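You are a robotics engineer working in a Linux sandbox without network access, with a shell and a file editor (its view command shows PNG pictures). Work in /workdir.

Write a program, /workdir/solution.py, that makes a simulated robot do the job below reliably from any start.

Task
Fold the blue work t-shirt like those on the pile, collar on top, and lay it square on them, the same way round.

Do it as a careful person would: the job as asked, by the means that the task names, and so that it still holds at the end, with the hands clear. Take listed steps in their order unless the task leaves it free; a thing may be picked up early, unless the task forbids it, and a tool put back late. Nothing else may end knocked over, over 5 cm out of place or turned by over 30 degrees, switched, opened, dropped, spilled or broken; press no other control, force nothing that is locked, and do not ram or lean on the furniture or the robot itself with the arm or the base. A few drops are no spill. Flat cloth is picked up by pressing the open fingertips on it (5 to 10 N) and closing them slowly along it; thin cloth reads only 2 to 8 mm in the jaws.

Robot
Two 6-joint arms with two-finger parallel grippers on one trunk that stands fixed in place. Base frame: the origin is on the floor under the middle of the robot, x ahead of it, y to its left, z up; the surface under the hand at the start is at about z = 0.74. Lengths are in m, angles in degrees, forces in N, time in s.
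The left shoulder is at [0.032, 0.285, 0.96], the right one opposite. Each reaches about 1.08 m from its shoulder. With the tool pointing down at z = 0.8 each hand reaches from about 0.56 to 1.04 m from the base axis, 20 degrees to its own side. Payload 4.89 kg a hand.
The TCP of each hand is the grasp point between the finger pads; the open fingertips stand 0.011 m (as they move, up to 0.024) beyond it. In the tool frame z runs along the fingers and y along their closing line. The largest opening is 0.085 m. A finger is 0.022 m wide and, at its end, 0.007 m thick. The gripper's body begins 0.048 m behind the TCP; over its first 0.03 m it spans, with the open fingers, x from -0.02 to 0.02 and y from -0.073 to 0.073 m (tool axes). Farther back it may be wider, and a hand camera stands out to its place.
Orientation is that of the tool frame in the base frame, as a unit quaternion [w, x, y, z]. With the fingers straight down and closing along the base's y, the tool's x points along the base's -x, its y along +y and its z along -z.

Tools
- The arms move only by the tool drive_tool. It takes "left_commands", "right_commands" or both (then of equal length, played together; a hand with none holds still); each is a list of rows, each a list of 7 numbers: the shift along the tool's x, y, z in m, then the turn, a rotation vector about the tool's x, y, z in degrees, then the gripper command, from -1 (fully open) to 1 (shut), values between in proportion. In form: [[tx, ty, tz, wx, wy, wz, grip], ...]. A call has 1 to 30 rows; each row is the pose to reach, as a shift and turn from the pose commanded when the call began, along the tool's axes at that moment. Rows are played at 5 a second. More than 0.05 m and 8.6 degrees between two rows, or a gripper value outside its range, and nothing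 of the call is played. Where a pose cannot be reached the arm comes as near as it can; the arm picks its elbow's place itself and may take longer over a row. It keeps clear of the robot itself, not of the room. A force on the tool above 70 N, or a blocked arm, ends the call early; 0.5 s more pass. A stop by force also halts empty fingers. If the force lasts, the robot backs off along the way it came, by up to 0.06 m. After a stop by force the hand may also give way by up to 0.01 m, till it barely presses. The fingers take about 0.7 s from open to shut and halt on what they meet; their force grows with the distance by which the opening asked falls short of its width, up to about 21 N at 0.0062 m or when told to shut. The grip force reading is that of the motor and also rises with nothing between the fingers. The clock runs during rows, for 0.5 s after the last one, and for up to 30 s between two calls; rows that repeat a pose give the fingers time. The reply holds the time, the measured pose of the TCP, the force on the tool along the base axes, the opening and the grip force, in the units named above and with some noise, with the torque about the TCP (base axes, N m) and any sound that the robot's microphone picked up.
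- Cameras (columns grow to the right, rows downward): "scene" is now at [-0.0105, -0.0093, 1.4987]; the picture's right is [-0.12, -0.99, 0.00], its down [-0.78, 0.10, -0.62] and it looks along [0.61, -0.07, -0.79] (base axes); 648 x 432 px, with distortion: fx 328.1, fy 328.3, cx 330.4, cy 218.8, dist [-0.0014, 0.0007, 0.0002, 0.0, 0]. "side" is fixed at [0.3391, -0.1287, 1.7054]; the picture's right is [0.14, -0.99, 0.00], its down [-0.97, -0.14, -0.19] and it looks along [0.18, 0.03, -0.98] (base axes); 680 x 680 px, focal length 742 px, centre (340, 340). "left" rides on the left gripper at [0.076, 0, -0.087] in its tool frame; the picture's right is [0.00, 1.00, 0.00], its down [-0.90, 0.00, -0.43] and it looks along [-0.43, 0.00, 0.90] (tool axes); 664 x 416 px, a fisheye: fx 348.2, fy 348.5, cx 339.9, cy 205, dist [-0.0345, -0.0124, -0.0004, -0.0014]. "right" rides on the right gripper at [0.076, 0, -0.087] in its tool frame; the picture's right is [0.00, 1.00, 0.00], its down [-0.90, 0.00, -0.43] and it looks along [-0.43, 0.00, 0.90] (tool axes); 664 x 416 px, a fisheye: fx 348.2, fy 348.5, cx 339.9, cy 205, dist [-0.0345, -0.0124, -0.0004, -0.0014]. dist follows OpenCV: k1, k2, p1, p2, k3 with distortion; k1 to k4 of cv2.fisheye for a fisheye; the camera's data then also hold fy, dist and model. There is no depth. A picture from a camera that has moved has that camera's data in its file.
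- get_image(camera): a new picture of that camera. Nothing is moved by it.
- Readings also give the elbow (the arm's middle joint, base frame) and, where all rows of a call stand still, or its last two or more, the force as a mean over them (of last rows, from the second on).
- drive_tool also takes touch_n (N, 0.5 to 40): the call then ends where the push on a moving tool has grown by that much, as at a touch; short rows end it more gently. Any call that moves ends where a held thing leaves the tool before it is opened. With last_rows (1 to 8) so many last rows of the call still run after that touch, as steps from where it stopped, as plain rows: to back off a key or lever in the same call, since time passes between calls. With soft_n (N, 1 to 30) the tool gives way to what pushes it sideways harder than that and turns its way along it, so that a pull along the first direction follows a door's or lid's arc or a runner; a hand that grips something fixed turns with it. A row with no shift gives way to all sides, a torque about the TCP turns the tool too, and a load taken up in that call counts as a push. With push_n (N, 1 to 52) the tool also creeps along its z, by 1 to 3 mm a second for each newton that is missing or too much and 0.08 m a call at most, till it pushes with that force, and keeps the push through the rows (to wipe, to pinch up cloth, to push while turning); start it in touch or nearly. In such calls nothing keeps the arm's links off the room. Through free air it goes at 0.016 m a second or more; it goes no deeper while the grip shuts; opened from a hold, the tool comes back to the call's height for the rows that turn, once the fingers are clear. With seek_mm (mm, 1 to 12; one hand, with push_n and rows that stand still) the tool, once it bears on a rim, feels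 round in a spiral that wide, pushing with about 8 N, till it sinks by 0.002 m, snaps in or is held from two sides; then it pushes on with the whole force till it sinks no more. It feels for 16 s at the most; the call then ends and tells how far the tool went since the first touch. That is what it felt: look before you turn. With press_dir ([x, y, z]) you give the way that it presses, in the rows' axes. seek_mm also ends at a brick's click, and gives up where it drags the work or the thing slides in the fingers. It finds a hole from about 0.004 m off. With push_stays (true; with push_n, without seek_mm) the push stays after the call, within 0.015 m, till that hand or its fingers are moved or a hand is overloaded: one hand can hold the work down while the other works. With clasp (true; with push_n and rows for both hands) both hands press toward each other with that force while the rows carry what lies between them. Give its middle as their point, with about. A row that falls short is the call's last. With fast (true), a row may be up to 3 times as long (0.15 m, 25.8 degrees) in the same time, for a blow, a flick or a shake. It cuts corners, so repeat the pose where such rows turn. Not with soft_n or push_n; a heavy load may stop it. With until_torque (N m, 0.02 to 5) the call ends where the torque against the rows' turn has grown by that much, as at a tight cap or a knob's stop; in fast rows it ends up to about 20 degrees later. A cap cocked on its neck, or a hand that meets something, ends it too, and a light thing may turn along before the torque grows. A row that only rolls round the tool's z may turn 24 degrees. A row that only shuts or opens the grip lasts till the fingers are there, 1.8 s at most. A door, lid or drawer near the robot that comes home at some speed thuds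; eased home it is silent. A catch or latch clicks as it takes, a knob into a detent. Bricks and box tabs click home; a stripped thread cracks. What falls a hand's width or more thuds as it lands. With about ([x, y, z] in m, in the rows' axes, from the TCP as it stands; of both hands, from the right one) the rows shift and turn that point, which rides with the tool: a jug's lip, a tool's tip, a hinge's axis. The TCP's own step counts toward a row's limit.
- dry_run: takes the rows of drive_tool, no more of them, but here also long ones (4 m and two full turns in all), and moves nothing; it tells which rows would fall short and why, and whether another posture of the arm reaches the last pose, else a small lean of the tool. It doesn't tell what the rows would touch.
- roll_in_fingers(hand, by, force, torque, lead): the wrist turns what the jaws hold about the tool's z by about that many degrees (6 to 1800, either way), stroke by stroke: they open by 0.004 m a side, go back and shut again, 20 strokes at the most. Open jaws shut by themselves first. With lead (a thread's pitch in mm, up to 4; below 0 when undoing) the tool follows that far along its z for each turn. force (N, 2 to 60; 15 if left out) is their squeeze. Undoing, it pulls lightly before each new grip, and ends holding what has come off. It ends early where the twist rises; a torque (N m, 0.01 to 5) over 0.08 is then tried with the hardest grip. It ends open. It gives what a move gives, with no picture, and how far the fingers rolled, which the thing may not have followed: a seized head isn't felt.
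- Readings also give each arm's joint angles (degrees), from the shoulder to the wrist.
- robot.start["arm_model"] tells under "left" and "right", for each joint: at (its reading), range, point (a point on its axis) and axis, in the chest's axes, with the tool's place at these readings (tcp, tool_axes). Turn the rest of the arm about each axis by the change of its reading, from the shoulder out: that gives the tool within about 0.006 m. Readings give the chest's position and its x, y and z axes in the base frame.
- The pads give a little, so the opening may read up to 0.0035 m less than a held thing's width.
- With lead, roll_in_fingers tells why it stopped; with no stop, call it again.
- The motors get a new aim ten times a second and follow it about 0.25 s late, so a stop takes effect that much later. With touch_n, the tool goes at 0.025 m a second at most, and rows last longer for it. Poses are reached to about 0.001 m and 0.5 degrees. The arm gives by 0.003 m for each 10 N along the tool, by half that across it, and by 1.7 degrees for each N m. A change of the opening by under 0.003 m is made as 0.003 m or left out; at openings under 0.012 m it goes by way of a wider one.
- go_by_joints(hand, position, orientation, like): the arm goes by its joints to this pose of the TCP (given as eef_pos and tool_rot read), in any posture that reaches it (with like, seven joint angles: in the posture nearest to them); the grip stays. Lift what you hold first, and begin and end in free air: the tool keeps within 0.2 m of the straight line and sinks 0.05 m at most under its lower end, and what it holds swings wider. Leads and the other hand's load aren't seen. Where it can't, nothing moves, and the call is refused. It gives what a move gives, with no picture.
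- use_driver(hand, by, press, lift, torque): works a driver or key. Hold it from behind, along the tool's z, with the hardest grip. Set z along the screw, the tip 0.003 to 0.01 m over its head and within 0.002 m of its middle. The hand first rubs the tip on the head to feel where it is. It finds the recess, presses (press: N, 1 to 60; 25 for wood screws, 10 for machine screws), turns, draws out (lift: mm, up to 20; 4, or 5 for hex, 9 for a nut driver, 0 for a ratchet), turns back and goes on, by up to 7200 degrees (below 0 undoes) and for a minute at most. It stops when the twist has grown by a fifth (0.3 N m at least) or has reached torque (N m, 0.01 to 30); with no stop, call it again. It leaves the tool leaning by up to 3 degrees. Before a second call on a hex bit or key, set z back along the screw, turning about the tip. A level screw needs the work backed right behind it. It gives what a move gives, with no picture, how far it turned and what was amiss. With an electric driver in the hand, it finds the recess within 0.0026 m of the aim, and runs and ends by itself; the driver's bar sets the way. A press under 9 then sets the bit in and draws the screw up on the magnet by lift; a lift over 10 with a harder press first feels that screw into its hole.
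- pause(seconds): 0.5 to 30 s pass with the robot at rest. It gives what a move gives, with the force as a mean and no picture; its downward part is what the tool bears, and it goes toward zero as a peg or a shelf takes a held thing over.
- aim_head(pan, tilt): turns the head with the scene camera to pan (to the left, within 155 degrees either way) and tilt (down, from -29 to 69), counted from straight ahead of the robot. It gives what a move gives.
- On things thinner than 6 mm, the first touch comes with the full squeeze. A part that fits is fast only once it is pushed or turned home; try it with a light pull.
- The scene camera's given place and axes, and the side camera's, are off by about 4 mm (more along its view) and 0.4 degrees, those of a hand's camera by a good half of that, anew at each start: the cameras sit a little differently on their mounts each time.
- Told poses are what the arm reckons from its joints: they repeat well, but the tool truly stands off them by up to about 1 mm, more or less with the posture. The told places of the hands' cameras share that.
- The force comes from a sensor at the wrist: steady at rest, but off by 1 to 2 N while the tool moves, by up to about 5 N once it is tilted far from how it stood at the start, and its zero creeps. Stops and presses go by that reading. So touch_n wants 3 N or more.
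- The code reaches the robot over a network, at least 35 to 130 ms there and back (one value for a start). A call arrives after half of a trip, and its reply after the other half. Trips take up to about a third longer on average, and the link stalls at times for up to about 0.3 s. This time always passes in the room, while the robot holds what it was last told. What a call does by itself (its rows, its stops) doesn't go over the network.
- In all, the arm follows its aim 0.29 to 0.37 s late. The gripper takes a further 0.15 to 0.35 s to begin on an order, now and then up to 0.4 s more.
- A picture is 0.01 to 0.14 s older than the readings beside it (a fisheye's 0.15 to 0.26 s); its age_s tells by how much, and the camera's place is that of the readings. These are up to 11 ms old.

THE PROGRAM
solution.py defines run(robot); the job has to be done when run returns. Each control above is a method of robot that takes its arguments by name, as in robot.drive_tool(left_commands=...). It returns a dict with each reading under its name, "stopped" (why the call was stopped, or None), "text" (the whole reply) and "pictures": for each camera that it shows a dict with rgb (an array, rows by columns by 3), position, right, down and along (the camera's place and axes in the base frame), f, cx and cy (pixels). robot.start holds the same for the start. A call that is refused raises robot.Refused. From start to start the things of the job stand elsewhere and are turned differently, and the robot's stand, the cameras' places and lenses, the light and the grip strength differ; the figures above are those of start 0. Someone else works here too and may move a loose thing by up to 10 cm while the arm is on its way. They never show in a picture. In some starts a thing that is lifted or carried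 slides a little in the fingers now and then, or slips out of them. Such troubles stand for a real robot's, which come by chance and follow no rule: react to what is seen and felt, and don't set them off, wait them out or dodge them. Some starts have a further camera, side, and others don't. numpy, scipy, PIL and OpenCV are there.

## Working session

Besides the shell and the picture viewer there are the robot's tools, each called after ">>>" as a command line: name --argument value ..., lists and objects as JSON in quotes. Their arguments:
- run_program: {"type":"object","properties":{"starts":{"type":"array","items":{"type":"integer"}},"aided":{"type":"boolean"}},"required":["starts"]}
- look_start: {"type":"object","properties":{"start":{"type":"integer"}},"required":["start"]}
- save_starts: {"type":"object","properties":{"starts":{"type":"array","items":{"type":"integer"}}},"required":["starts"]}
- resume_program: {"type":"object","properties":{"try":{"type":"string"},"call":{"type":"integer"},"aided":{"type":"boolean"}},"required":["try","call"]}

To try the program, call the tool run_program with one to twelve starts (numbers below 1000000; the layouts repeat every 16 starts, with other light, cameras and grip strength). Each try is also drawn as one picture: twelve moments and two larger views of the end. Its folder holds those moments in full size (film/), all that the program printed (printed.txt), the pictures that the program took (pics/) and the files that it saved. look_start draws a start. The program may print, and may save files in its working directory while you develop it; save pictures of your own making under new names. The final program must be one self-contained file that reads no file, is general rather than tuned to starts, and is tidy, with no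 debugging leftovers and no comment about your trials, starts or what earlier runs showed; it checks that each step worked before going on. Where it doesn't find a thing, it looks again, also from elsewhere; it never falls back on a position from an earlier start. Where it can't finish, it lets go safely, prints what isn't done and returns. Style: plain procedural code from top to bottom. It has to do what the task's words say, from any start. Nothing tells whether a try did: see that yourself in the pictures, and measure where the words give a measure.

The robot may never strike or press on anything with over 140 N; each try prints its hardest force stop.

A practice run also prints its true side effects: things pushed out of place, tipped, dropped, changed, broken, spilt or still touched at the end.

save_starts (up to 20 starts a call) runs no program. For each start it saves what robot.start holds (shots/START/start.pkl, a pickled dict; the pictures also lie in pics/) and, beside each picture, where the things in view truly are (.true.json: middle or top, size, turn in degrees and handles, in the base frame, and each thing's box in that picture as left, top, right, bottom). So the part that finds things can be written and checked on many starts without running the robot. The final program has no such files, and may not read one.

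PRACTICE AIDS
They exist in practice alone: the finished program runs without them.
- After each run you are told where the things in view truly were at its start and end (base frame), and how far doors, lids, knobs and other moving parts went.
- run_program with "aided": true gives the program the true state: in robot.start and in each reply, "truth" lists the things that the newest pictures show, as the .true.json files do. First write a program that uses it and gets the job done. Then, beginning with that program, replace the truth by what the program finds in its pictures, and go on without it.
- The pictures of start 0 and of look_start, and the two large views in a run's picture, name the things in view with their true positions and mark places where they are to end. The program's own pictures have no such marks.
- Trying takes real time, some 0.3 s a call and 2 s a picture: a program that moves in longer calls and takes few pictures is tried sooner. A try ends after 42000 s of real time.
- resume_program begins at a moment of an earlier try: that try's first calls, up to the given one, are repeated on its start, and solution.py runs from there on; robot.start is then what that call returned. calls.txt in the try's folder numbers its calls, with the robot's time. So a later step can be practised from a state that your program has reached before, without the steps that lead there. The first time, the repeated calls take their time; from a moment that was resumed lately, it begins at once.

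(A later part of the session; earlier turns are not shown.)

```bash
cd /workdir && cat dev/fold.py | head -420
```

```text
# ---------------------------------------------------------------- folding

def in_hand():
    """Where the fingertips are over the bench, and how the tools are turned."""
    return {h: fingertips(h)[:2] for h in HANDS}, {h: pose(h)[1] for h in HANDS}


def set_free(way, width, sweep, sink=0.0, floor=TABLE):
    """Open the fingers so that those behind stay in place, sweep the cloth's end open along the way, sinking a little, and rise."""
    tips, turns = {h: fingertips(h) for h in HANDS}, in_hand()[1]
    for sweep in sweep * np.array([1, 0.85, 0.7, 0.5]):
        ends = carrying({h: tips[h] + at(way * (width / 2 + sweep), 0) for h in HANDS}, turns, way, 0, floor, {h: pose(h) for h in HANDS})
        if ends:
            break
    else:
        raise Trouble("there is no room to let go")
    note("sweep", sweep, *[f"{h} {turns[h][:, 2].round(2)} {ends[h][1][:, 2].round(2)}" for h in HANDS])  #dbg

    def finger(h, R, opened, on, up):
        return tips[h] + at(way * (opened / 2 + on), up + opened / 2 * abs(R[2, 1])) - R[:, 2] * fingertip(opened), R, opened

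    move({h: [finger(h, turns[h], s * width, 0, 0) for s in (0.5, 1, 1)] + [finger(h, ends[h][1], width, sweep, up) for up in (-sink, 0.012, 0.05)]
          for h in HANDS}, step=0.015)


def strip_x():
    return max(S["bench"]["front"] + FOLDED_WIDTH / 2 + 0.025, 0.61)


def long_edge(pic, fit, side):
    """The far (1) or near (-1) edge of the shirt."""
    toward = heading(fit[2])
    return edge_line(edge_scan(pic, placed(between([0.06 * side, 0.08], [0.06 * side, 0.6], 40), fit), side * leftward(toward), TABLE + 0.006), toward)


def fold_near_side(fit, corner, tip, far):
    """Draw the shirt nearer by its sleeve and hem corner and fold them over onto the back; returns the strip's fit."""
    inward = heading(fit[2] + 90)
    if not take_hold({"left": (tip, inward, 0.04), "right": (corner, heading(fit[2] + 135), 0.04)}, 15, S["near width"], S["near inset"], {h: inward for h in HANDS}):
        raise Trouble("the near side could not be taken")
    starts, turns = in_hand()
    flap = {h: (crossing(far, (starts[h], inward)) - starts[h]) @ inward - S["width"] for h in HANDS}
    pull = max(placed([0, 0.3], fit)[0] - strip_x(), 0.03)
    starts = {h: starts[h] - inward * pull + leftward(inward) * OUT[h] * 0.006 for h in HANDS}
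    carry([({h: at(starts[h] + inward * pull * s, TABLE + 0.012) for h in HANDS}, turns, inward) for s in (0.9, 0.0)], 0.03)
    fit = np.array([*(fit[:2] - inward * pull), fit[2]])
    middle = at(placed([0, 0.3], fit), TABLE)
    pic = head_picture(middle)
    far, toward = long_edge(pic, fit, 1)
    inward = leftward(toward)
    note("far fold", far, bearing(toward), "fit", fit, "flap", *flap.values())  #dbg
    topview("pulled", pic, lines=[[far - toward * 0.3, far + toward * 0.3]])  #dbg

    def swung(angle, short, up):
        tips = {h: at(starts[h] + inward * (flap[h] * (1 - np.cos(np.radians(angle))) - short[h]),
                      TABLE + up + S["near arc"] * flap[h] * np.sin(np.radians(angle))) for h in HANDS}
        return tips, turns, inward, S["near tip"] * angle / 180

    short = {"left": 0.05, "right": 0.035}
    carry([swung(a, {h: short[h] * a / 180 for h in HANDS}, 0.012 + 0.01 * a / 180) for a in (40, 75, 110, 145, 180)], 0.03)
    pic = head_picture(middle)
    near = long_edge(pic, fit, -1)
    for h in HANDS:
        short[h] -= np.clip(2 * ((far - crossing(near, (starts[h], inward))) @ inward - S["width"]), 0, 0.06)
    note("near fold", near[0], bearing(near[1]), "short", *short.values())  #dbg
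    topview("rolled", pic, lines=[[far - toward * 0.3, far + toward * 0.3], [near[0] - near[1] * 0.3, near[0] + near[1] * 0.3]])  #dbg
    carry([swung(180, short, 0.015)], 0.02)
    set_free(inward, 0.03, S["near sweep"])
    return np.array([*(far - inward * S["width"] / 2 + toward * ((fit[:2] - far) @ toward)), bearing(toward)])


def inspect_strip(guess):
    """The fit and the length of the shirt with its sides folded in."""
    pics = look_along(guess, {"left": [0, 0.16], "right": [0, 0.65]}, 0.085)
    topview("strip", pics["right"], other=pics["left"])  #dbg
    toward, outward = heading(guess[2]), leftward(heading(guess[2]))
    edges = {}
    for side in (1, -1):
        edges[side] = np.concatenate([edge_scan(pics[h], placed(between([0.03 * side, a], [0.03 * side, b], 16), guess), side * outward)
                                      for h, a, b in (("left", 0.07, 0.3), ("right", 0.44, 0.63))])
        note("strip side", side, [(round(float((p - guess[:2]) @ toward), 2), round(float((p - guess[:2]) @ outward), 3)) for p in edges[side][::3]])  #dbg
    lines = [edge_line(edges[side], toward) for side in (1, -1)]
    axis = ((lines[0][0] + lines[1][0]) / 2, unit(lines[0][1] + lines[1][1]))
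    tops = edge_scan(pics["left"], placed(between([-0.11, 0.1], [0.11, 0.1], 45), guess), -toward)
    if len(tops) < 10:
        raise Trouble("the collar is not in sight")
    fit = np.array([*(axis[0] + axis[1] * np.percentile((tops - axis[0]) @ axis[1], 5)), bearing(axis[1])])
    length = np.linalg.norm(crossing(hem_line(pics["right"], fit, -0.09, 0.09), axis) - fit[:2])
    note("strip", fit, "length", length, "width", (lines[0][0] - lines[1][0]) @ outward)  #dbg
    halves = np.abs((np.concatenate(list(edges.values())) - fit[:2]) @ leftward(axis[1]))
    note("halves", np.percentile(halves, [0, 10, 50, 90, 100]))  #dbg
    if np.percentile(np.abs(halves - FOLDED_WIDTH / 2), 90) > S["strip tol"] or abs(length - LENGTH) > 0.035:
        raise Trouble("the sides do not lie folded in evenly")
    return fit, length, [np.median((edges[side][-4:] - fit[:2]) @ leftward(axis[1])) for side in (1, -1)]


def hem_stations(fit, length, pull, starts):
    """The way of the hands that hold the hem: up, on by the pull, and over till they hover short of the shoulders."""
    way, start = -heading(fit[2]), (starts["left"] + starts["right"]) / 2
    part = length / 2 - 0.075
    path = [(0.0, 0.03)] + [(0.08 - on, 0.2) for on in np.linspace(min(pull, 0.08), pull, int(pull / 0.1) + 1)]
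    path += [(part * (1 + along) - pull, up * part) for along, up in ((-0.3, 0.88), (0.2, 0.85), (0.5, 0.58), (0.7, 0.3))]
    return [({h: at(starts[h] + unit(starts[h] - start) * S["pull"] / 2 + way * along, TABLE + up) for h in HANDS},
             {h: down(fit[2] + 90) for h in HANDS}, way) for along, up in path]


def find_shoulders(guess, span):
    """The middle between the points of the shoulders' edge that lie so far apart, as the hands above them see it."""
    toward, found = heading(guess[2]), []
    for h in HANDS:
        pic, outward = picture(h), OUT[h] * leftward(toward)
        save(h + "_look", pic["rgb"][..., ::-1])  #dbg
        side = edge_scan(pic, placed(between([0.09 * OUT[h], 0.06], [0.09 * OUT[h], 0.12]), guess), outward, TABLE + 0.008, 0.09)
        across = np.median((side - guess[:2]) @ outward) - (S["width"] - span) / 2 if len(side) else span / 2
        top = edge_scan(pic, placed(between([(across - 0.01) * OUT[h], 0.08], [(across + 0.01) * OUT[h], 0.08]), guess), -toward, reach=0.13)
        if len(top) < 3:
            raise Trouble("the shoulders are not in sight")
        found.append(np.median(top, 0))
    note("shoulders", *found, "guess", placed([0, top_edge(span / 2)], guess))  #dbg
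    return np.mean(found, 0)


def rear_finger(xy, way, R, up, opened, lean):
    """The row that puts the fingertip which is behind along the way so high over xy, the one in front raised by the lean."""
    tilt = turned(np.cross(at(way, 0), UP), lean)
    return touching(xy, tilt @ R, opened, up) + tilt @ at(way * opened / 2, 0), tilt @ R, opened


def lay_hem(guess, span):
    """Set the hem down short of the shoulders, open the fingers in front as far as those and gather them into the jaws as well."""
    way, width = -heading(guess[2]), 0.084

    def finger(xy, R, on, *rest):
        return rear_finger(xy + way * (on - width / 2), way, R, *rest)

    for path in ([(-0.03, 0.07, 0.0, 10), (-0.008, 0.045, 0.0, 20)], [(0.006, 0.017, 0.0, 20)]):
        middle = find_shoulders(guess, span)
        guess = np.array([*(middle + way * top_edge(span / 2)), guess[2]])
        targets = {h: (middle + way * (width / 2 - S["deep"]) - OUT[h] * leftward(way) * span / 2, way) for h in HANDS}
        goals = grasp_turns(targets, 0, {h: way for h in HANDS}, {h: guess[2] + 90 for h in HANDS})
        if not goals or move({h: [finger(*goals[h], *step) for step in path] for h in HANDS}, 0.025, 1) or not both_hold():
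            raise Trouble("the hem could not be set down")
    set_jaws(HANDS, 0.016)
    path = [(0.0, 0.017, s * width, 20) for s in (0.45, 0.72, 1, 1, 1)] + [(0.0, 0.01, width, 0), (0.0, 0.003, width, -3.5)]
    move({h: [finger(*goals[h], *step) for step in path] for h in HANDS}, 0.025)
    note("torques", *[S["now"].get(h + "_ft_torque") for h in HANDS], *[pose(h)[1][:, 2] for h in HANDS])  #dbg
    watch_hands("open")  #dbg
    path = [(0.0, up, s * width, lean) for s, up, lean in ((0.8, 0.003, -5), (0.6, 0.003, -6), (0.4, 0.003, -7), (0.2, 0.004, -7), (0, 0.005, -5), (0, 0.005, -5))]
    if play({h: [finger(*goals[h], *step) for step in path] for h in HANDS}) or max(opening(h) for h in HANDS) > 0.016:
        set_jaws(HANDS, 0.0)
    if not all(S["least"] < opening(h) < 0.02 for h in HANDS):
        raise Trouble("the shoulders could not be taken")


def fold_hem(fit, length, sides):
    """Lay the hem over the sleeves up to the shoulders and take both; returns the packet's lengths below and above the jaws."""
    way = -heading(fit[2])
    ways, yaws = {h: way for h in HANDS}, {h: fit[2] + 90 for h in HANDS}
    pull = max(fit[1] - max(left_end(S["pile"]) + 0.4, 0.33), 0.0)
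    targets = {h: (placed([side - OUT[h] * S["hem side"], length], fit), way, 0) for h, side in zip(HANDS, sides)}
    if not any(take_hold(targets, leeway, S["hem width"], S["hem width"] / 2, ways, yaws, S["least"] - 0.002) for leeway in (0, 30)):
        raise Trouble("the hem could not be taken")
    starts = in_hand()[0]
    span = np.linalg.norm(starts["left"] - starts["right"])
    note("hem pull", pull, *[f"{h} {pose(h)[1][:, 2].round(2)} {yaw_of(pose(h)[1]):.0f}" for h in HANDS])  #dbg
    carry(hem_stations(fit, length, pull, starts), 0.04)
    lay_hem(np.array([*(fit[:2] - way * pull), fit[2]]), span)
    above = S["deep"] + top_edge(span / 2)
    return (length - S["hem width"] - above) / 2 - 0.014, above - 0.023


def watch_hands(name):  #dbg
    for h in HANDS: save(h + "_" + name, picture(h)["rgb"][..., ::-1])  #dbg


def watch(name, point):  #dbg
    pic = head_picture(point)  #dbg
    save("head_" + name, pic["rgb"][..., ::-1])  #dbg
    if "side" in S["robot"].start["pictures"] or S.get("side"): save("side_" + name, S["robot"].get_image(camera="side")["pictures"]["side"]["rgb"][..., ::-1])  #dbg


# ---------------------------------------------------------------- the pile

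def above_pile(fit):
    travel({"right": (*spot("right", at(placed([0, -0.17], fit), PILE_TOP + 0.36), fit[2]), 0.085)}, 0.2)
    return picture("right")


def measure_pile(guess):
    """The pile's middle and the bearing of its collar end, from the right hand's camera above it."""
    fit = np.array(guess, float)
    for attempt in range(3):
        pic = above_pile(fit)
        axis = heading(fit[2])
        try:
            sides = [edge_line(edge_scan(pic, placed(between([0.04 * s, -0.1], [0.04 * s, 0.1]), fit), s * leftward(axis), PILE_TOP - 0.01, 0.24), axis) for s in (1, -1)]
            near = edge_line(edge_scan(pic, placed(between([-0.12, -0.08], [0.12, -0.08], 20), fit), -axis, PILE_TOP - 0.01, 0.24), leftward(axis))
        except Trouble as t:
            note("pile trouble", t)  #dbg
            fit[:2] -= 0.04 * axis
            continue
        axis = unit(sides[0][1] + sides[1][1] - leftward(near[1]))
        corners = [crossing(side, near) for side in sides]
        found = np.array([*(np.mean(corners, 0) + axis * FOLDED_LENGTH / 2), bearing(axis)])
        width = np.linalg.norm(corners[0] - corners[1])
        note("pile seen", found, width, S.get("piletruth"))  #dbg
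        if np.linalg.norm(found[:2] - fit[:2]) < 0.05 and abs(width - FOLDED_WIDTH) < 0.04:
            return found
        fit = found
    raise Trouble("the pile cannot be made out")


def slide_pile(goal, tilt):
    """Push the pile sideways to the goal with both open fingertips against its foot."""
    start = S["pile"]
    side = -np.sign((goal[:2] - start[:2]) @ leftward(heading(start[2])))

    def finger(fit, gap, up):
        R = down(fit[2] - 90 * side, tilt)
        return touching(placed([side * (FOLDED_WIDTH / 2 + 0.011 + gap), 0], fit), R, 0.08, up), R, 0.08

    travel({"right": finger(start, 0.035, 0.12)}, 0.2, 0)
    move({"right": [finger(start, 0.035, 0.06), finger(start, 0.035, 0.006), finger(start, 0.005, 0.006)] + [finger(start + (goal - start) * s, 0, 0.006) for s in (0.25, 0.5, 0.75, 1)]}, step=0.025)
    move({"right": [finger(goal, 0.03, 0.008), finger(goal, 0.04, 0.16)]})
    S["pile"] = measure_pile(goal)


def hanging_at(middle, height, angle, span, turns, floor=TABLE):
    """Poses that hold the packet's shoulders level about a middle, its collar end at this bearing; the turns are those for bearing 0."""
    tips = {h: at(middle + OUT[h] * leftward(heading(angle)) * span / 2, height) for h in HANDS}
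    return tips, {h: turned(UP, angle) @ turns[h] for h in HANDS}, heading(angle), S["last tip"], floor


def draping(pile, span, turns, hang, above):
    """Poses that let the hanging packet down on the pile, its fold first."""
    path = [(-0.012, hang + 0.03), (-0.012, hang - 0.02), (0.4 * hang, 0.75 * hang), (0.75 * hang, 0.4 * hang), (hang - 0.03, 0.05), (hang, S["last up"])]
    start = S["on"] - (hang + above) / 2
    return [hanging_at(placed([0, start + along], pile), PILE_TOP + up, pile[2], span + S["pull"], turns, PILE_TOP) for along, up in path]


def stroke_turns(pile, along):
    """The tools' turns with which both hands can put their fingertips so far along the pile, one behind the other, or None."""
    options = {}
    for h in HANDS:
        turns = [(abs(tilt), down(pile[2] + 90, tilt)) for tilt in range(-45, 46, 5)]
        turns = [(cost, touching(placed([OUT[h] * S["stroke side"], along], pile), R, 0.085, PILE_TOP - TABLE), R) for cost, R in turns]
        options[h] = [(cost, p, R) for cost, p, R in turns if all(reaches(h, p + up * UP, R, PILE_TOP) for up in (0, 0.085))]
    poses = best_pair(options, 0.085, lambda h, p, R: (p - at(0.12 * heading(pile[2]), 0), R))
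    return poses and {h: poses[h][1] for h in HANDS}


def pile_in_reach(pile):
    """The nearest place to the left at which both hands can lay the shirt on the pile without leaning far."""
    turns = {h: down(90) for h in HANDS}
    start = carrying(*hanging_at(np.array([0.55, -0.2]), TABLE + 0.3, -20, 0.23, turns))
    for shift in [0.0, *np.arange(0.04, 0.7, 0.03)]:
        for turn in sorted({0.0, *np.clip(np.array([5, 14, 22]) - pile[2], 0, 120 * shift)}):
            trial = pile + [-0.12 * shift * (pile[2] > 0), max(shift - 0.02, 0), turn]
            if stroke_turns(trial, 0.15) and route(start, draping(trial + [0, 0, 3 * (shift > 0)], 0.23, turns, 0.25, 0.11)):
                return pile + [0, shift, turn]
    raise Trouble("the pile is out of reach")


def inspect_packet(hang):
    """Check that the packet hangs from the hands only as far down as it does with the hem in the jaws."""
    tips = [fingertips(h) for h in HANDS]
    top, side = np.mean(tips, 0), unit(tips[0] - tips[1])
    across, depth = np.meshgrid(np.arange(-0.115, 0.115, 0.002), np.arange(0.06, hang + 0.15, 0.002))
    pic = head_picture(top - UP * hang)
    save("hang", pic["rgb"][..., ::-1])  #dbg
    found = blobs(lookup(pic, top + across[..., None] * side - depth[..., None] * UP)[0], 3000)
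    if found: note("packet", "hang", hang, (depth * found[0]).max(0)[::14])  #dbg
    if not found or np.median((depth * found[0]).max(0)) > hang + 0.06:
        raise Trouble("the hem has slipped out of the jaws")


def lay_on_pile(angle, hang, above):
    """Lift the packet, whose fold lies at this bearing from the hands, and let it down on the pile with its other face up."""
    way = heading(angle)
    starts, turns = in_hand()
    start, span = (starts["left"] + starts["right"]) / 2, np.linalg.norm(starts["left"] - starts["right"])
    turns = {h: turned(UP, -angle) @ turns[h] for h in HANDS}

    def swing(*stations):
        return [hanging_at(np.array([x, y]), TABLE + up, turn, span + S["pull"], turns) for x, y, up, turn in stations]

    ways = draping(S["pile"], span, turns, hang, above)
    risen = [*(start + way * 0.6 * hang), hang + 0.07, angle]
    shown = [strip_x() - 0.04, max(left_end(S["pile"]) + 0.18, 0.05), hang + 0.2, 0.0]
    goal = [*np.mean(list(ways[0][0].values()), 0)[:2], hang + 0.07, S["pile"][2]]
    note("last grip", start, span, hang, above)  #dbg
    carry(swing([*start, 0.03, angle], [*(start + way * 0.25 * hang), 0.65 * hang, angle], *np.linspace(risen, shown, 7)), 0.04, 3)
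    inspect_packet(hang)
    carry(swing(*np.linspace(shown, goal, 5)[1:-1]) + ways[:1], 0.04, 3)
    S["stacked"] = True
    carry(ways[1:], 0.025)
    watch_hands("down")  #dbg
    watch("down", at(S["pile"], TABLE))  #dbg
    way = heading(S["pile"][2])
    jaws = (np.mean(list(in_hand()[0].values()), 0) - S["pile"][:2]) @ way
    set_free(way, 0.035, 0.035, -0.012, PILE_TOP)
    watch_hands("swept")  #dbg
    smooth_out(jaws + 0.07 - S["deep"])


def smooth_out(first):
    """Unroll the collar end in strokes, the first from so far along the pile: the near fingers hold the shirt down, the far ones go on."""
    pile, turns = S["pile"], stroke_turns(S["pile"], 0.135)
    if not turns:
        raise Trouble("a place is out of reach")
    note("strokes", first, *[f"{h} {turns[h][:, 2].round(2)} {yaw_of(turns[h]):.0f}" for h in HANDS])  #dbg
    for along, press, lean in np.linspace([first, 0.005, 8], [0.09, 0.003, 2], 3):
        opens = [(press, 0.085 * s, 10 + (lean - 10) * s) for s in (0.24, 0.43, 0.62, 0.81, 1, 1, 1)]
        for path in ([(up, 0.004, 10) for up in (0.08, 0.03, press)], opens + [(0.03, 0.085, 0), (0.075, 0.085, 0)]):
            if move({h: [rear_finger(placed([OUT[h] * S["stroke side"], along], pile), heading(pile[2]), turns[h], PILE_TOP - TABLE + up, *rest)
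                         for up, *rest in path] for h in HANDS}, 0.03):
                raise Trouble("the collar could not be stroked out")
        watch_hands("stroke")  #dbg


def on_top(pic, across, along, z):
    """Places on the pile, across and along it from its middle, and what the picture shows there."""
    places = np.stack(np.meshgrid(across, along, indexing="ij"), -1)
    return places, *lookup(pic, level(placed(places, S["pile"]), z))


def top_view(thickness):
    """How far cloth juts out over the pile with a shirt so thick on it, and the place and bearing of the lettering on top."""
    pic, steps = above_pile(S["pile"]), np.arange(-0.28, 0.28, 0.002)
    save("pile", pic["rgb"][..., ::-1])  #dbg
    found = blobs(on_top(pic, steps, steps, PILE_TOP + thickness / 3)[1], 5000)
    places, cloth, seen, tone = on_top(pic, steps, steps, PILE_TOP + thickness)
    light = places[print_on(cloth & found[0], seen, tone)] if found else []
    if len(light) < 500:
        raise Trouble("the print does not show on top of the pile")
    letters = light[np.abs(light[:, 1] - np.median(light[:, 1]) + 0.005) < 0.025]
    line = np.linalg.eigh(np.cov(letters.T))[1][:, 1]
    note("top view", places[found[0]].min(0), places[found[0]].max(0), len(light), letters.mean(0), wrap(bearing(line), 180))  #dbg
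    return (np.abs(places[found[0]]).max(0) - [FOLDED_WIDTH / 2, FOLDED_LENGTH / 2]).max(), np.array([*letters.mean(0), wrap(bearing(line), 180)])


def find_collar():
    """The place on the pile of the shirt's top, going by the seam round its collar."""
    travel({"right": (*spot("right", at(placed([0, 0.1], S["pile"]), PILE_TOP + 0.16), S["pile"][2]), 0.085)}, 0.16, 2)
    pic = picture("right")
    save("collar", pic["rgb"][..., ::-1])  #dbg
    places, cloth, seen, tone = on_top(pic, np.arange(-0.13, 0.13, 0.001), np.arange(-0.02, 0.2, 0.001), PILE_TOP + 0.01)
    plain = ~grown(~cloth | print_on(cloth, seen, tone), 7)
    if plain.mean() < 0.3:
        raise Trouble("the pile is not in sight")
    light = tone[..., 0] + tone[..., 2] / 2
    lines = cv2.GaussianBlur(light, (0, 0), 2.5) - light
    lines = np.float32(np.clip(lines / (2 * np.median(np.abs(lines[plain]))), -1, 1) * plain)
    arcs = [cv2.ellipse(np.zeros((201, 201), np.float32), (210, 100), (110, half), 0, 115, 245, 1) for half in (80, 85, 90, 95, 100)]
    match = np.max([cv2.filter2D(lines, -1, arc / arc.sum(), borderType=cv2.BORDER_CONSTANT) for arc in arcs], 0)
    top = places[np.unravel_index(match.argmax(), match.shape)] + [0, COLLAR_DEPTH]
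    note("collar", top, match.max())  #dbg
    if match.max() < 0.45:
        raise Trouble("the collar does not lie open on top")
    return top


def inspect_stack(below):
    """Check that nothing juts out over the pile and that the collar and the lettering lie where those of the shirt below do."""
    jut, letters = top_view(0.035)
    if np.abs(find_collar() - [0, COLLAR_END]).max() > 0.025:
        raise Trouble("the collar does not lie over that of the shirt below")
    if jut > 0.02 or (np.abs(letters - below - [0, 0.012, 0]) > [0.025, 0.025, 8]).any():
        raise Trouble("the shirt does not lie square on the pile")
```

```bash
cd /workdir && cat dev/exp.py dev/res.py dev/survey.py dev/shape.py
```

```text
def settings():  #dbg
    S.update(lays=0, until=420, first="right", taut=4.0, drag=0.14, drop=0.1, width=0.276, length=0.37, pull=0.008, lean=45, on=-0.005, deep=0.134, bite=0.036, least=0.006, lift=0.12)  #dbg
    S.update({"near width": 0.03, "near inset": 0.02, "near arc": 0.6, "near tip": 30, "near sweep": 0.04,  #dbg
              "hem side": 0.024, "hem width": 0.038, "hem tip": 20, "hem sweep": 0.04,  #dbg
              "last width": 0.084, "last side": 0.116, "last raised": 0.003, "last tip": 10, "last up": 0.026, "last sink": 0.005, "last short": 0.004,  #dbg
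              "far tol": 0.025, "strip tol": 0.025, "packet tol": 0.03, "jut tol": 0.03,  #dbg
              "first yaw": -100.0, "stroke side": 0.103, "press": (0.004, 0.001), "leans": ((10, 10, 10, 9, 8, 8, 8), (10, 7, 5, 3, 2, 2, 2))})  #dbg


# ---------------------------------------------------------------- the job

def fold_and_stack():
    """One go at the whole job, from a shirt that lies anyhow on the bench."""
    stack(*inspect_strip(fold_near_side(*spread_out())))


def stack(strip, length, sides):
    S["pile"] = measure_pile(S["pile"])
    if S["home"] is None:
        S["home"] = S["pile"]
    goal = pile_in_reach(S["pile"])
    note("pile goal", goal)  #dbg
    if goal[1] > S["pile"][1]:
        slide_pile(goal, 0)
    before = top_view(0.0)[1]
    lay_on_pile(strip[2], *fold_hem(strip, length, sides))
    withdraw(["left"])
    inspect_stack(before)


def put_down():
    """Bring a shirt that is still held, or that lies on the pile, back to the free part of the bench."""
    if S["stacked"] and not any(holds(h) for h in HANDS):
        withdraw(HANDS)
        for place in ([0, 0], [0.08, -0.12], [-0.08, -0.12]):
            goals = grasp_turns({"right": (placed(place, S["pile"]), heading(0))}, 90)
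            if goals and not holds("right") and not hover(goals, 0.045):
                pinch(goals, 0.04, {"right": np.zeros(2)}, PILE_TOP - TABLE + 0.003)
    S["stacked"] = False
    hand = next((h for h in HANDS[::-1] if holds(h)), None)
    if hand and pose("left")[0][1] < pose("right")[0][1] + 0.12:
        withdraw(HANDS)
    elif hand:
        let_go([OTHER[hand]])
        travel({OTHER[hand]: park(OTHER[hand])})
        S["shirt"] = np.array([strip_x() + 0.05, work_y(0.6)])
        move({hand: [spot(hand, at(xy, TABLE + up)) for xy, up in ((pose(hand)[0], 0.6), (S["shirt"], 0.7), (S["shirt"], 0.12))]})
        withdraw([hand])


def return_pile():
    """Push the pile back to where it stood."""
    for _ in range(2):
        if S["home"] is not None and abs((S["home"] - S["pile"])[:2] @ leftward(heading(S["home"][2]))) > 0.025:
            withdraw(["left"])
            slide_pile(S["home"], 40)


def goes_well(step, *arguments):
    """Do a step; says what went wrong with it, if anything did."""
    try:
        step(*arguments)
    except (Trouble, S["robot"].Refused) as trouble:
        print("Trouble:", trouble)
        note("TROUBLE", trouble)  #dbg
        return False
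    return True


def find_things():
    S["shirt"] = survey()
    S["room"] = max(left_end(S["pile"]) + 0.11, left_end(pile_in_reach(S["pile"])) + 0.05)


def run(robot):
    begin(robot)
    settings()  #dbg
    if robot.start["time_s"] > 1: return resumed()  #dbg
    if not goes_well(find_things):
        print("Not done: the shirt is neither folded nor on the pile.")
        return
    note("deep", S["deep"])  #dbg
    done = goes_well(fold_and_stack)
    for _ in range(5):
        if done or not time_left():
            break
        goes_well(put_down)
        goes_well(return_pile)
        goes_well(withdraw, HANDS)
        done = goes_well(fold_and_stack)
    if any(holds(h) for h in HANDS):
        goes_well(put_down)
    if not goes_well(return_pile):
        print("Not done: the pile may not be back in its place.")
    goes_well(withdraw, HANDS)
    watch("end", at(S["pile"], TABLE))  #dbg
    print("The shirt lies folded on the pile." if done else "Not done: the shirt does not lie neatly folded on the pile.")


def resumed():
    S.update(pile=np.array([0.539, -0.483, -6.34]), bench={'front': 0.208, 'back': 0.994, 'left': 0.781, 'right': -0.926}, side=True)
    goes_well(lambda: stack(*inspect_strip(np.array([0.642, 0.464, -90.856]))))
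    withdraw(HANDS)
    watch("end", at(S["pile"], TABLE))

# ---------------------------------------------------------------- the bench and what is on it

def bench_edges(pic, seed):
    """Note the first straight colour edges in each direction from a point on the bench."""
    cloth, seen, tone = lookup(pic, level(GRID, TABLE))
    tone = cv2.GaussianBlur(tone * np.float32([1, 4, 2]), (0, 0), 1)
    tone[grown(cloth | ~seen, 7)] = np.nan
    i, j = cell_of(seed)
    for name, axis, way in (("front", 0, -1), ("back", 0, 1), ("right", 1, -1), ("left", 1, 1)):
        band = tone[:, max(j - 100, 0):j + 100] if axis == 0 else tone[max(i - 50, 0):i + 130].transpose(1, 0, 2)
        jumps = np.linalg.norm(band[6:] - band[:-6], axis=-1)
        strong = np.nan_to_num(jumps) > 0.22
        valid = np.isfinite(jumps).sum(1)
        edge = (valid > 30) & (strong.sum(1) > 0.6 * valid)
        order = np.arange((i, j)[axis], len(jumps)) if way > 0 else np.arange((i, j)[axis] - 6, -1, -1)
        blind = np.cumsum(valid[order] <= 30) * CELL
        found = order[edge[order] & (blind < 0.03)]
        if len(found):
            value = GRID[0, 0, axis] + (found[0] + 3 + 2 * way) * CELL
            S["bench"][name] = (min if way > 0 else max)(value, S["bench"].get(name, value))


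def box_of(points):
    """Middle, long axis, length and width of the smallest rectangle round some points."""
    middle, size, angle = cv2.minAreaRect(np.asarray(points, np.float32))
    return np.array(middle, float), heading(angle + (90 if size[0] < size[1] else 0)), max(size), min(size)


def pile_fit(patch, views):
    """The pile's middle and the bearing of its collar end, toward which the yellow of the print lies from the white."""
    middle, axis = box_of(GRID[patch])[:2]
    _, seen, tone = max(views, key=lambda v: print_on(patch, *v[1:]).sum() if (v[1] & patch).sum() > 0.7 * patch.sum() else 0)
    light = print_on(patch, seen, tone)
    if light.sum() < 20:
        raise Trouble("the print on the pile is not in sight")
    blue = tone[..., 2][light]
    lead = -np.mean((blue - blue.mean()) * (GRID[light] @ axis))
    note("lead", lead, light.sum())  #dbg
    return np.array([*middle, bearing(axis * np.sign(lead))])


def survey():
    """Find the bench's edges, the pile and the loose shirt; returns the place of the shirt."""
    pics = [picture(c, S["robot"].start) for c in ("scene", "left", "right") if c in S["robot"].start["pictures"]]
    scenes = pics[:1]
    ways = {"left": [park("left")], "right": [(*spot("right", [0.5, -0.3, 1.2]), 0.045)]}
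    for attempt in range(6):
        move(ways)
        scenes += [head_picture([0.7, y, TABLE]) for y in (0.4, -0.35)]
        pics += scenes[-2:] + [picture("right")]
        views = [lookup(pic, level(GRID, TABLE + 0.02)) for pic in pics]
        seen = np.any([v[1] for v in views], 0)
        cloth = seen & np.all([v[0] | ~v[1] for v in views], 0)
        found = blobs(cloth, 0.004 / CELL ** 2)
        whole = [b for b in found if (grown(b, 3) & ~seen).sum() < 60 and b.sum() * CELL ** 2 > 0.02]
        fill = [b.sum() * CELL ** 2 / np.prod(box_of(GRID[b])[2:]) for b in whole]
        note("survey", [(np.round(GRID[b].mean(0), 3).tolist(), round(b.sum() * CELL ** 2, 3)) for b in found], np.array(fill))  #dbg
        if len(whole) >= 2 and max(fill) > 0.85:
            S["pile"] = pile_fit(whole.pop(int(np.argmax(fill))), views)
            heap = GRID[whole[0]].mean(0)
            for pic in scenes:
                bench_edges(pic, heap)
            note("pile", S["pile"], "bench", {k: round(float(v), 3) for k, v in S["bench"].items()})  #dbg
            if {"front", "back", "left"} <= set(S["bench"]):
                return heap
        unseen = [grown(b, 3) & ~seen for b in found]
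        unseen = [GRID[u].mean(0) for u in unseen if u.sum() >= 60]
        goal = unseen[0] if unseen else np.array([0.55, (-0.6, 0.0)[attempt % 2]])
        ways = {"right": [spot("right", at(goal + [0.05, 0], 1.15))], "left": [spot("left", [0.55, (0.3, 0.7)[attempt % 2], 1.1])]}
        if attempt == 2:
            pics = []
    raise Trouble("the shirt, the pile and the bench were not all found")


# ---------------------------------------------------------------- the shirt's shape

# Half of the flat shirt's outline from the middle of the neck to the middle of the hem: across, down from the top.
PATTERN = np.array([(0, 0.018), (0.025, 0.016), (0.05, 0.01), (0.072, 0), (0.21, 0.064), (0.372, 0.155), (0.3, 0.277),
                    (0.24, 0.262), (0.238, 0.675), (0, 0.675)])
HALF_BODY, LENGTH = PATTERN[-2]
FOLDED_WIDTH, FOLDED_LENGTH, PILE_TOP = 0.286, 0.372, TABLE + 0.04
# From the top of a shirt to the lowest point of its collar, and to the middle of the folded shirt.
COLLAR_DEPTH, COLLAR_END = 0.105, 0.188


def along_line(corners, gap):
    """Evenly spaced points on a chain of straight lines."""
    run = np.concatenate([[0], np.cumsum(np.linalg.norm(np.diff(corners, axis=0), axis=1))])
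    s = np.linspace(0, run[-1], int(run[-1] / gap) + 1)
    return np.stack([np.interp(s, run, corners[:, k]) for k in (0, 1)], -1)


def both_halves(points):  #dbg
    return np.concatenate([points[::-1] * [-1, 1], points])  #dbg


def placed(points, fit):
    """Pattern points on the bench for a fit (x, y of the top's middle, bearing toward the hem)."""
    points, toward = np.asarray(points, float), heading(fit[2])
    return np.asarray(fit[:2]) + points[..., :1] * leftward(toward) + points[..., 1:] * toward


def outline(shirt):
    contour = max(cv2.findContours(shirt.astype(np.uint8), cv2.RETR_EXTERNAL, cv2.CHAIN_APPROX_NONE)[0], key=len)[:, 0]
    points = ndimage.gaussian_filter1d(GRID[contour[:, 1], contour[:, 0]], 1.0, axis=0, mode="wrap")
    return along_line(np.concatenate([points, points[:1]]), 0.004)[:-1]


def bends(edge, reach=5):
    """The angle by which the outline turns at each point, positive at outer corners."""
    before, after = edge - np.roll(edge, reach, 0), np.roll(edge, -reach, 0) - edge
    return np.degrees(np.arctan2(before[:, 0] * after[:, 1] - before[:, 1] * after[:, 0], (before * after).sum(1)))


def match_collar(shirt, seen, guess, across):
    """The fit, near a guess, at which this stretch of the top edge lies on the outline, and how far it is off."""
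    edge = (shirt ^ grown(shirt, 1)) & ~grown(~seen, 1)
    depth = (ndimage.distance_transform_edt(~edge) * np.where(shirt, 1, -1) - 0.5) * CELL
    line = along_line(np.concatenate([PATTERN[5:0:-1] * [-1, 1], PATTERN[:6]]), 0.008)
    line = line[(line[:, 0] > across[0]) & (line[:, 0] < across[1])]
    points, wanted = np.concatenate([line, line + [0, 0.012]]), np.repeat([0, 0.011], len(line))
    best = np.array(guess, float)
    for reach, step, turn in ((0.11, 0.005, 4.0), (0.006, 0.001, 0.5)):
        shifts = np.stack(np.meshgrid(*[np.arange(-reach, reach + 1e-6, step)] * 2), -1).reshape(-1, 2)
        found = []
        for angle in best[2] + turn * np.arange(-8, 9):
            cells = (placed(points, [*best[:2], angle]) + shifts[:, None] - GRID[0, 0]) / CELL
            miss = np.minimum(np.abs(ndimage.map_coordinates(depth, cells.transpose(2, 0, 1), order=1, cval=-1) - wanted), 0.01).mean(1)
            found.append((miss.min(), *(best[:2] + shifts[miss.argmin()]), angle))
        error, *best = min(found)
    return np.array(best), error


def top_edge(across):
    return float(np.interp(abs(across), *PATTERN[:6].T))


def print_on(cloth, seen, tone):
    """The cells of the light print within a patch of cloth."""
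    inner = ~grown(~cloth, 3) & seen
    return inner & (tone[..., 0] > np.median(tone[..., 0][cloth]) + 0.55)


def edge_scan(pic, starts, way, z=TABLE + 0.004, reach=0.2):
    """Where lines from these points along way leave the cloth; lines that the picture does not settle are dropped."""
    steps = np.arange(0, reach + 0.03, 0.001)
    cloth, seen, _ = lookup(pic, level(starts[:, None] + steps[:, None] * way, z))
    bare = ndimage.minimum_filter1d(seen, 11, axis=1, origin=-5) & ndimage.minimum_filter1d(~cloth, 31, axis=1, origin=-15)
    ends = bare.argmax(1)
    good = bare.any(1) & (ends > 3) & cloth[np.arange(len(starts)), ends - 2]
    return (starts + steps[ends, None] * way)[good]


def edge_line(points, way):
    """A straight line through most of these points, running along way: (point, direction)."""
    if len(points) < 4:
        raise Trouble("an edge of the cloth is not in sight")
    s, d = points @ way, points @ leftward(way)
    i, j = np.triu_indices(len(s), len(s) // 3)
    slope = np.median((d[j] - d[i]) / (s[j] - s[i]))
    return way * s.mean() + leftward(way) * np.median(d - slope * (s - s.mean())), unit(way + slope * leftward(way))


def hem_line(pic, fit, start, end):
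    toward = heading(fit[2])
    return edge_line(edge_scan(pic, placed(between([start, LENGTH - 0.1], [end, LENGTH - 0.1], 20), fit), toward), leftward(toward))


def crossing(first, second):
    return first[0] + first[1] * np.linalg.solve(np.column_stack([first[1], -second[1]]), second[0] - first[0])[0]


def between(a, b, count=12):
    return np.linspace(a, b, count)
```

```bash
cd /workdir && cat dev/grip.py && cat t29.py && cat sim/r5.py
```

```text
# ---------------------------------------------------------------- taking hold of cloth

ANY_TIP = 0.1


def left_end(pile):
    return placed([FOLDED_WIDTH / 2, 0], pile)[1] + FOLDED_LENGTH / 2 * abs(heading(pile[2])[1])


def work_y(span):
    """Where along the bench something so wide lies clear of the pile and best in reach of both hands."""
    return float(max(min(0.0, S["bench"]["left"] - 0.1 - span / 2), left_end(S["pile"]) + 0.04 + span / 2))


def on_pile(xy):
    """The places on the bench that the pile covers or hides from the head."""
    d, axis = xy - S["pile"][:2], heading(S["pile"][2])
    return (np.abs(d @ axis - 0.03) < FOLDED_LENGTH / 2 + 0.06) & (np.abs(d @ leftward(axis) + 0.02) < FOLDED_WIDTH / 2 + 0.05)


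def on_bench(xy):
    bench = S["bench"]
    return (xy[..., 0] > bench["front"] - 0.1) & (xy[..., 0] < bench["back"] + 0.2) & (xy[..., 1] < bench["left"] + 0.05) & ~on_pile(xy)


def shirt_in(pic):
    """The shirt's patch on the bench (or None), the cells that the picture shows, and their tones."""
    cloth, seen, tone = lookup(pic, level(GRID, TABLE + 0.004))
    free = on_bench(GRID)
    found = blobs(cloth & free, 0.004 / CELL ** 2)
    return (found[0] if found else None), seen & free, tone


def see_shirt(near):
    """The shirt on the bench as the head sees it."""
    for y in (near[1], near[1] + 0.4, near[1] - 0.4):
        pic = head_picture([near[0], y, TABLE])
        shirt, seen, tone = shirt_in(pic)
        if shirt is not None:
            S["dbgpic"] = pic  #dbg
            S["shirt"] = GRID[shirt].mean(0)
            return shirt, seen, tone
    raise Trouble("the shirt is not in sight")


def farthest(points, way, depth=0.012):
    along = points @ way
    return points[(along > along.max() - depth) & (np.linalg.norm(points - points[along.argmax()], axis=1) < 0.04)].mean(0)


def touching(xy, R, width, up):
    """The TCP's place when the lowest point of the fingertips is so far above the bench at xy."""
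    return at(xy, TABLE + up + 0.011 * abs(R[2, 0])) - R[:, 2] * fingertip(width)


def grasps(hand, xy, yaw, leeway, exact=False):
    """The ways in which a hand can put both fingertips on the bench at xy, the jaws closing about across yaw."""
    pan, found = bearing(xy - FOOT[hand][:2]), []
    pan = yaw if exact else pan + np.clip(wrap(yaw_of(pose(hand)[1]) - pan), -45, 45)
    for turn in range(-leeway, leeway + 1, 15):
        for tilt in range(-40, 41, 10):
            R = down(pan + wrap(yaw + turn - pan, 180), tilt)
            if xy[0] - 0.03 * abs(R[0, 1]) > S["bench"]["front"] + 0.005 and all(reaches(hand, touching(xy, R, 0.04, up), R) for up in (0, 0.12)):
                found.append((abs(turn) + 1.2 * abs(tilt), touching(xy, R, 0.04, 0.03), R))
    return found


def grasp_turns(targets, leeway, ways=None, yaws=None):
    """Places and turns of the tools for the targets (point, inward) at which the arms keep apart, or None."""
    places = {h: np.maximum(target[0], [S["bench"]["front"] + 0.018, -9]) for h, target in targets.items()}
    options = {h: [(0, *pose(h))] for h in HANDS}
    for h, inner in toward_other(places).items():
        options[h] = grasps(h, places[h] + 0.018 * inner, yaws[h] if yaws else bearing(ways[h]) + 90 if ways else bearing(targets[h][1]), leeway, bool(yaws))
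    poses = best_pair(options, 0.045, lambda h, p, R: (p + 0.09 * UP * (h in targets), R))
    return poses and {h: (places[h], poses[h][1]) for h in targets}


def hover(goals, width):
    """Bring open hands above their goals (place, turn)."""
    return travel({h: (touching(xy, R, width, 0.12), R, width) for h, (xy, R) in goals.items()})


def toward_other(places):
    """For two hands at work close together, the way from each to the other; else nothing."""
    near = len(places) == 2 and np.linalg.norm(places["left"] - places["right"]) < 0.3
    return {h: unit(places[OTHER[h]] - places[h])[:2] if near else np.zeros(2) for h in places}


def pinch(goals, width, inner, raised=0.0):
    """Press the open fingertips on the cloth and close them along the bench; a finger on a hand's inner side stays in place."""
    if move({h: [(touching(xy, R, width, up + raised), R, width) for up in (0.04, 0.008, 0.002, -0.001)] for h, (xy, R) in goals.items()}):
        return
    parts = (0.75, 0.5, 0.25, 0.0, 0.0) if any(inner[h].any() for h in goals) else (0.6, 0.0)
    if play({h: [(touching(xy + inner[h] * width * (1 - s) / 2, R, s * width, raised - 0.001 * (s > 0)), R, s * width) for s in parts] for h, (xy, R) in goals.items()}):
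        set_jaws(goals, 0.0)


def close_look(hand, point, inward, corner):
    """Where the hand's camera finds an edge or a corner that was seen from afar: (point, inward) or None."""
    pic = picture(hand)
    steps = np.arange(-0.12, 0.12, 0.0015)
    area = point + np.stack(np.meshgrid(steps, steps, indexing="ij"), -1)
    found = corner and blobs(lookup(pic, level(area, TABLE + 0.004))[0] & (np.linalg.norm(area - point, axis=-1) < corner + 0.02), 150)
    if found:
        points = area[found[0]]
        end = farthest(points, -inward, 0.004)
        if np.linalg.norm(end - point) < corner:
            return end, unit(points[np.linalg.norm(points - end, axis=1) < 0.035].mean(0) - end)
    if 0 < corner < ANY_TIP:
        return None
    ends = edge_scan(pic, between(*(point + 0.06 * inward + s * leftward(inward) for s in (-0.012, 0.012)), 7), -inward, reach=0.11)
    return (np.median(ends, 0), inward) if len(ends) > 2 else None


def take_hold(targets, leeway=90, width=0.04, inset=0.014, ways=None, yaws=None, least=0.0):
    """Pinch with each hand its target (point on the outline, inward, search radius for a corner or 0 for an edge), at least so thick.

    The jaws close along the edge, or else along the hand's way, which makes the pinch a hinge."""
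    for deeper in (0.0, 0.004, 0.008):
        goals = grasp_turns(targets, leeway, ways, yaws)
        if not goals:
            note("no grasp", targets)  #dbg
            return False
        let_go(targets)
        if hover(goals, max(width, 0.045)):
            return False
        found = {h: close_look(h, *target) for h, target in targets.items()}
        for h in targets: note("target", h, *targets[h], "->", *(found[h] or ()))  #dbg
        if not all(found.values()):
            return False
        for h, (point, inward) in found.items():
            depth = inset / max(inward @ ways[h], 0.7) if ways else inset + 0.004 * (targets[h][2] > 0)
            found[h] = (point + inward * (depth + deeper), inward)
        goals = grasp_turns(found, leeway, ways, yaws)
        if not goals:
            return False
        pinch(goals, width, ways or toward_other({h: xy for h, (xy, _) in goals.items()}))
        targets = {h: target for h, target in targets.items() if not holds(h) or opening(h) < least}
        if not targets:
            return True
    return False


def let_go(hands):
    if any(S["jaw"][h] < 0.02 for h in hands):
        set_jaws(hands, 0.045)


def withdraw(hands):
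    """Open, rise clear of the cloth and go aside."""
    let_go(hands)
    travel({h: park(h) for h in hands}, 0.16, 0)


def look_along(fit, stations, width, height=0.27):
    """The hands' pictures from above the shirt, so far down from its top, looking toward the collar."""
    let_go(stations)
    travel({h: (*spot(h, at(placed(place, fit), TABLE + height), fit[2] + 180), width) for h, place in stations.items()})
    return {h: picture(h) for h in stations}


import sys,time,pickle,numpy as np
import solution as s
from solution import *
s.note=lambda *a:None
class R: start=pickle.load(open('shots/0/start.pkl','rb'))
begin(R); settings()
S['bench']={'front':0.21,'back':1.0,'left':0.8}
turns = {h: down(90) for h in HANDS}
pile=np.array([0.42,-0.468,7.]); S['pile']=pile
for up in (0.28,0.256,0.23,0.206,0.18):
    out=[]
    for along in (-0.205,-0.195,-0.185,-0.175,-0.165,-0.15):
        p=carrying(*hanging_at(placed([0,along],pile),PILE_TOP+up,7,0.245,turns,PILE_TOP))
        out.append('X' if p is None else ' '.join(str(p[h][1][:2,2].round(1)) for h in HANDS))
    print(up,' | '.join(out))
p=carrying(*hanging_at(placed([0,-0.15],pile),PILE_TOP+0.3,7,0.245,turns,PILE_TOP))
tips=hanging_at(placed([0,-0.195],pile),PILE_TOP+0.206,7,0.245,turns,PILE_TOP)[0]
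A={h:limbs(h,tips[h]+0.024*UP,down(97),0.03) for h in HANDS}
print(sorted((round(gap(beads([a]),beads([b])),3),i,j) for i,a in enumerate(A['left']) for j,b in enumerate(A['right']))[:6])
from bot import *
import traceback
def one(seed):
    G,b,S=prepare(seed,**{**params(14),"mu_self":0.5}); t0=time.time(); G['print']=lambda *a,**k:k and print(*a,**k)
    def spread():
        G['withdraw'](G['HANDS']); top=max(S['room']+0.675,min(0.3,S['bench']['left']-0.08)); S['until']=0
        S.update({'strip tol':1,'jut tol':1,'least':0.002})
        if len(sys.argv)>1 and '=' in sys.argv[1]: S.update(eval(sys.argv[1].replace('=',':')))
        c=b.c; a,d=c.U[:,0].copy(),c.U[:,1]; z=np.full(len(a),T+0.0013); h=0.14; a=-a
        m=a>h; z[m]+=0.003; a[m]=2*h-a[m]
        x=max(G['lay_start']()+0.14,S['bench']['front']+0.03)+0.372; c.X[:,0]=x+a; c.X[:,1]=top-d; c.X[:,2]=z; c.V[:]=0; c.still=0; b.idle(1); S['shirt']=np.array([x,top-0.3])
        r=G['inspect_side'](np.array([x,top,-90.]))
        return r[0],r[1],r[2],G['edge_line'](r[3],np.array([0,-1.]))
    G['spread_out']=spread
    fc=G['find_collar']; k=[0]
    def collar():
        try: fc()
        except G['Trouble']: pass
        k[0]+=1; return np.array([0,0.17])
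    G['find_collar']=collar
    for n in ('inspect_strip','lay_on_pile',): hook(G,n,before=lambda *a,n=n:b.snap(n,size=0.75,px=200))
    try: G['run'](b)
    except Exception: b.warn.insert(0,traceback.format_exc()[-150:])
    tr=[l[:75].strip() for l in open('log.txt') if l.startswith(('TROUBLE','sweep 0','no grasp','travel','packet')) and not l.startswith('sweep 0.04 ')]
    b.snap('end',b.pile[:2],0.75,200); b.film+=b.film[-1:]*3; return b.film[:3],f'{seed} t={b.t:.0f} real={time.time()-t0:.0f} {b.warn[:2]} {tr}'
batch(one,[int(a) for a in sys.argv[1:] if '=' not in a],-9)
```

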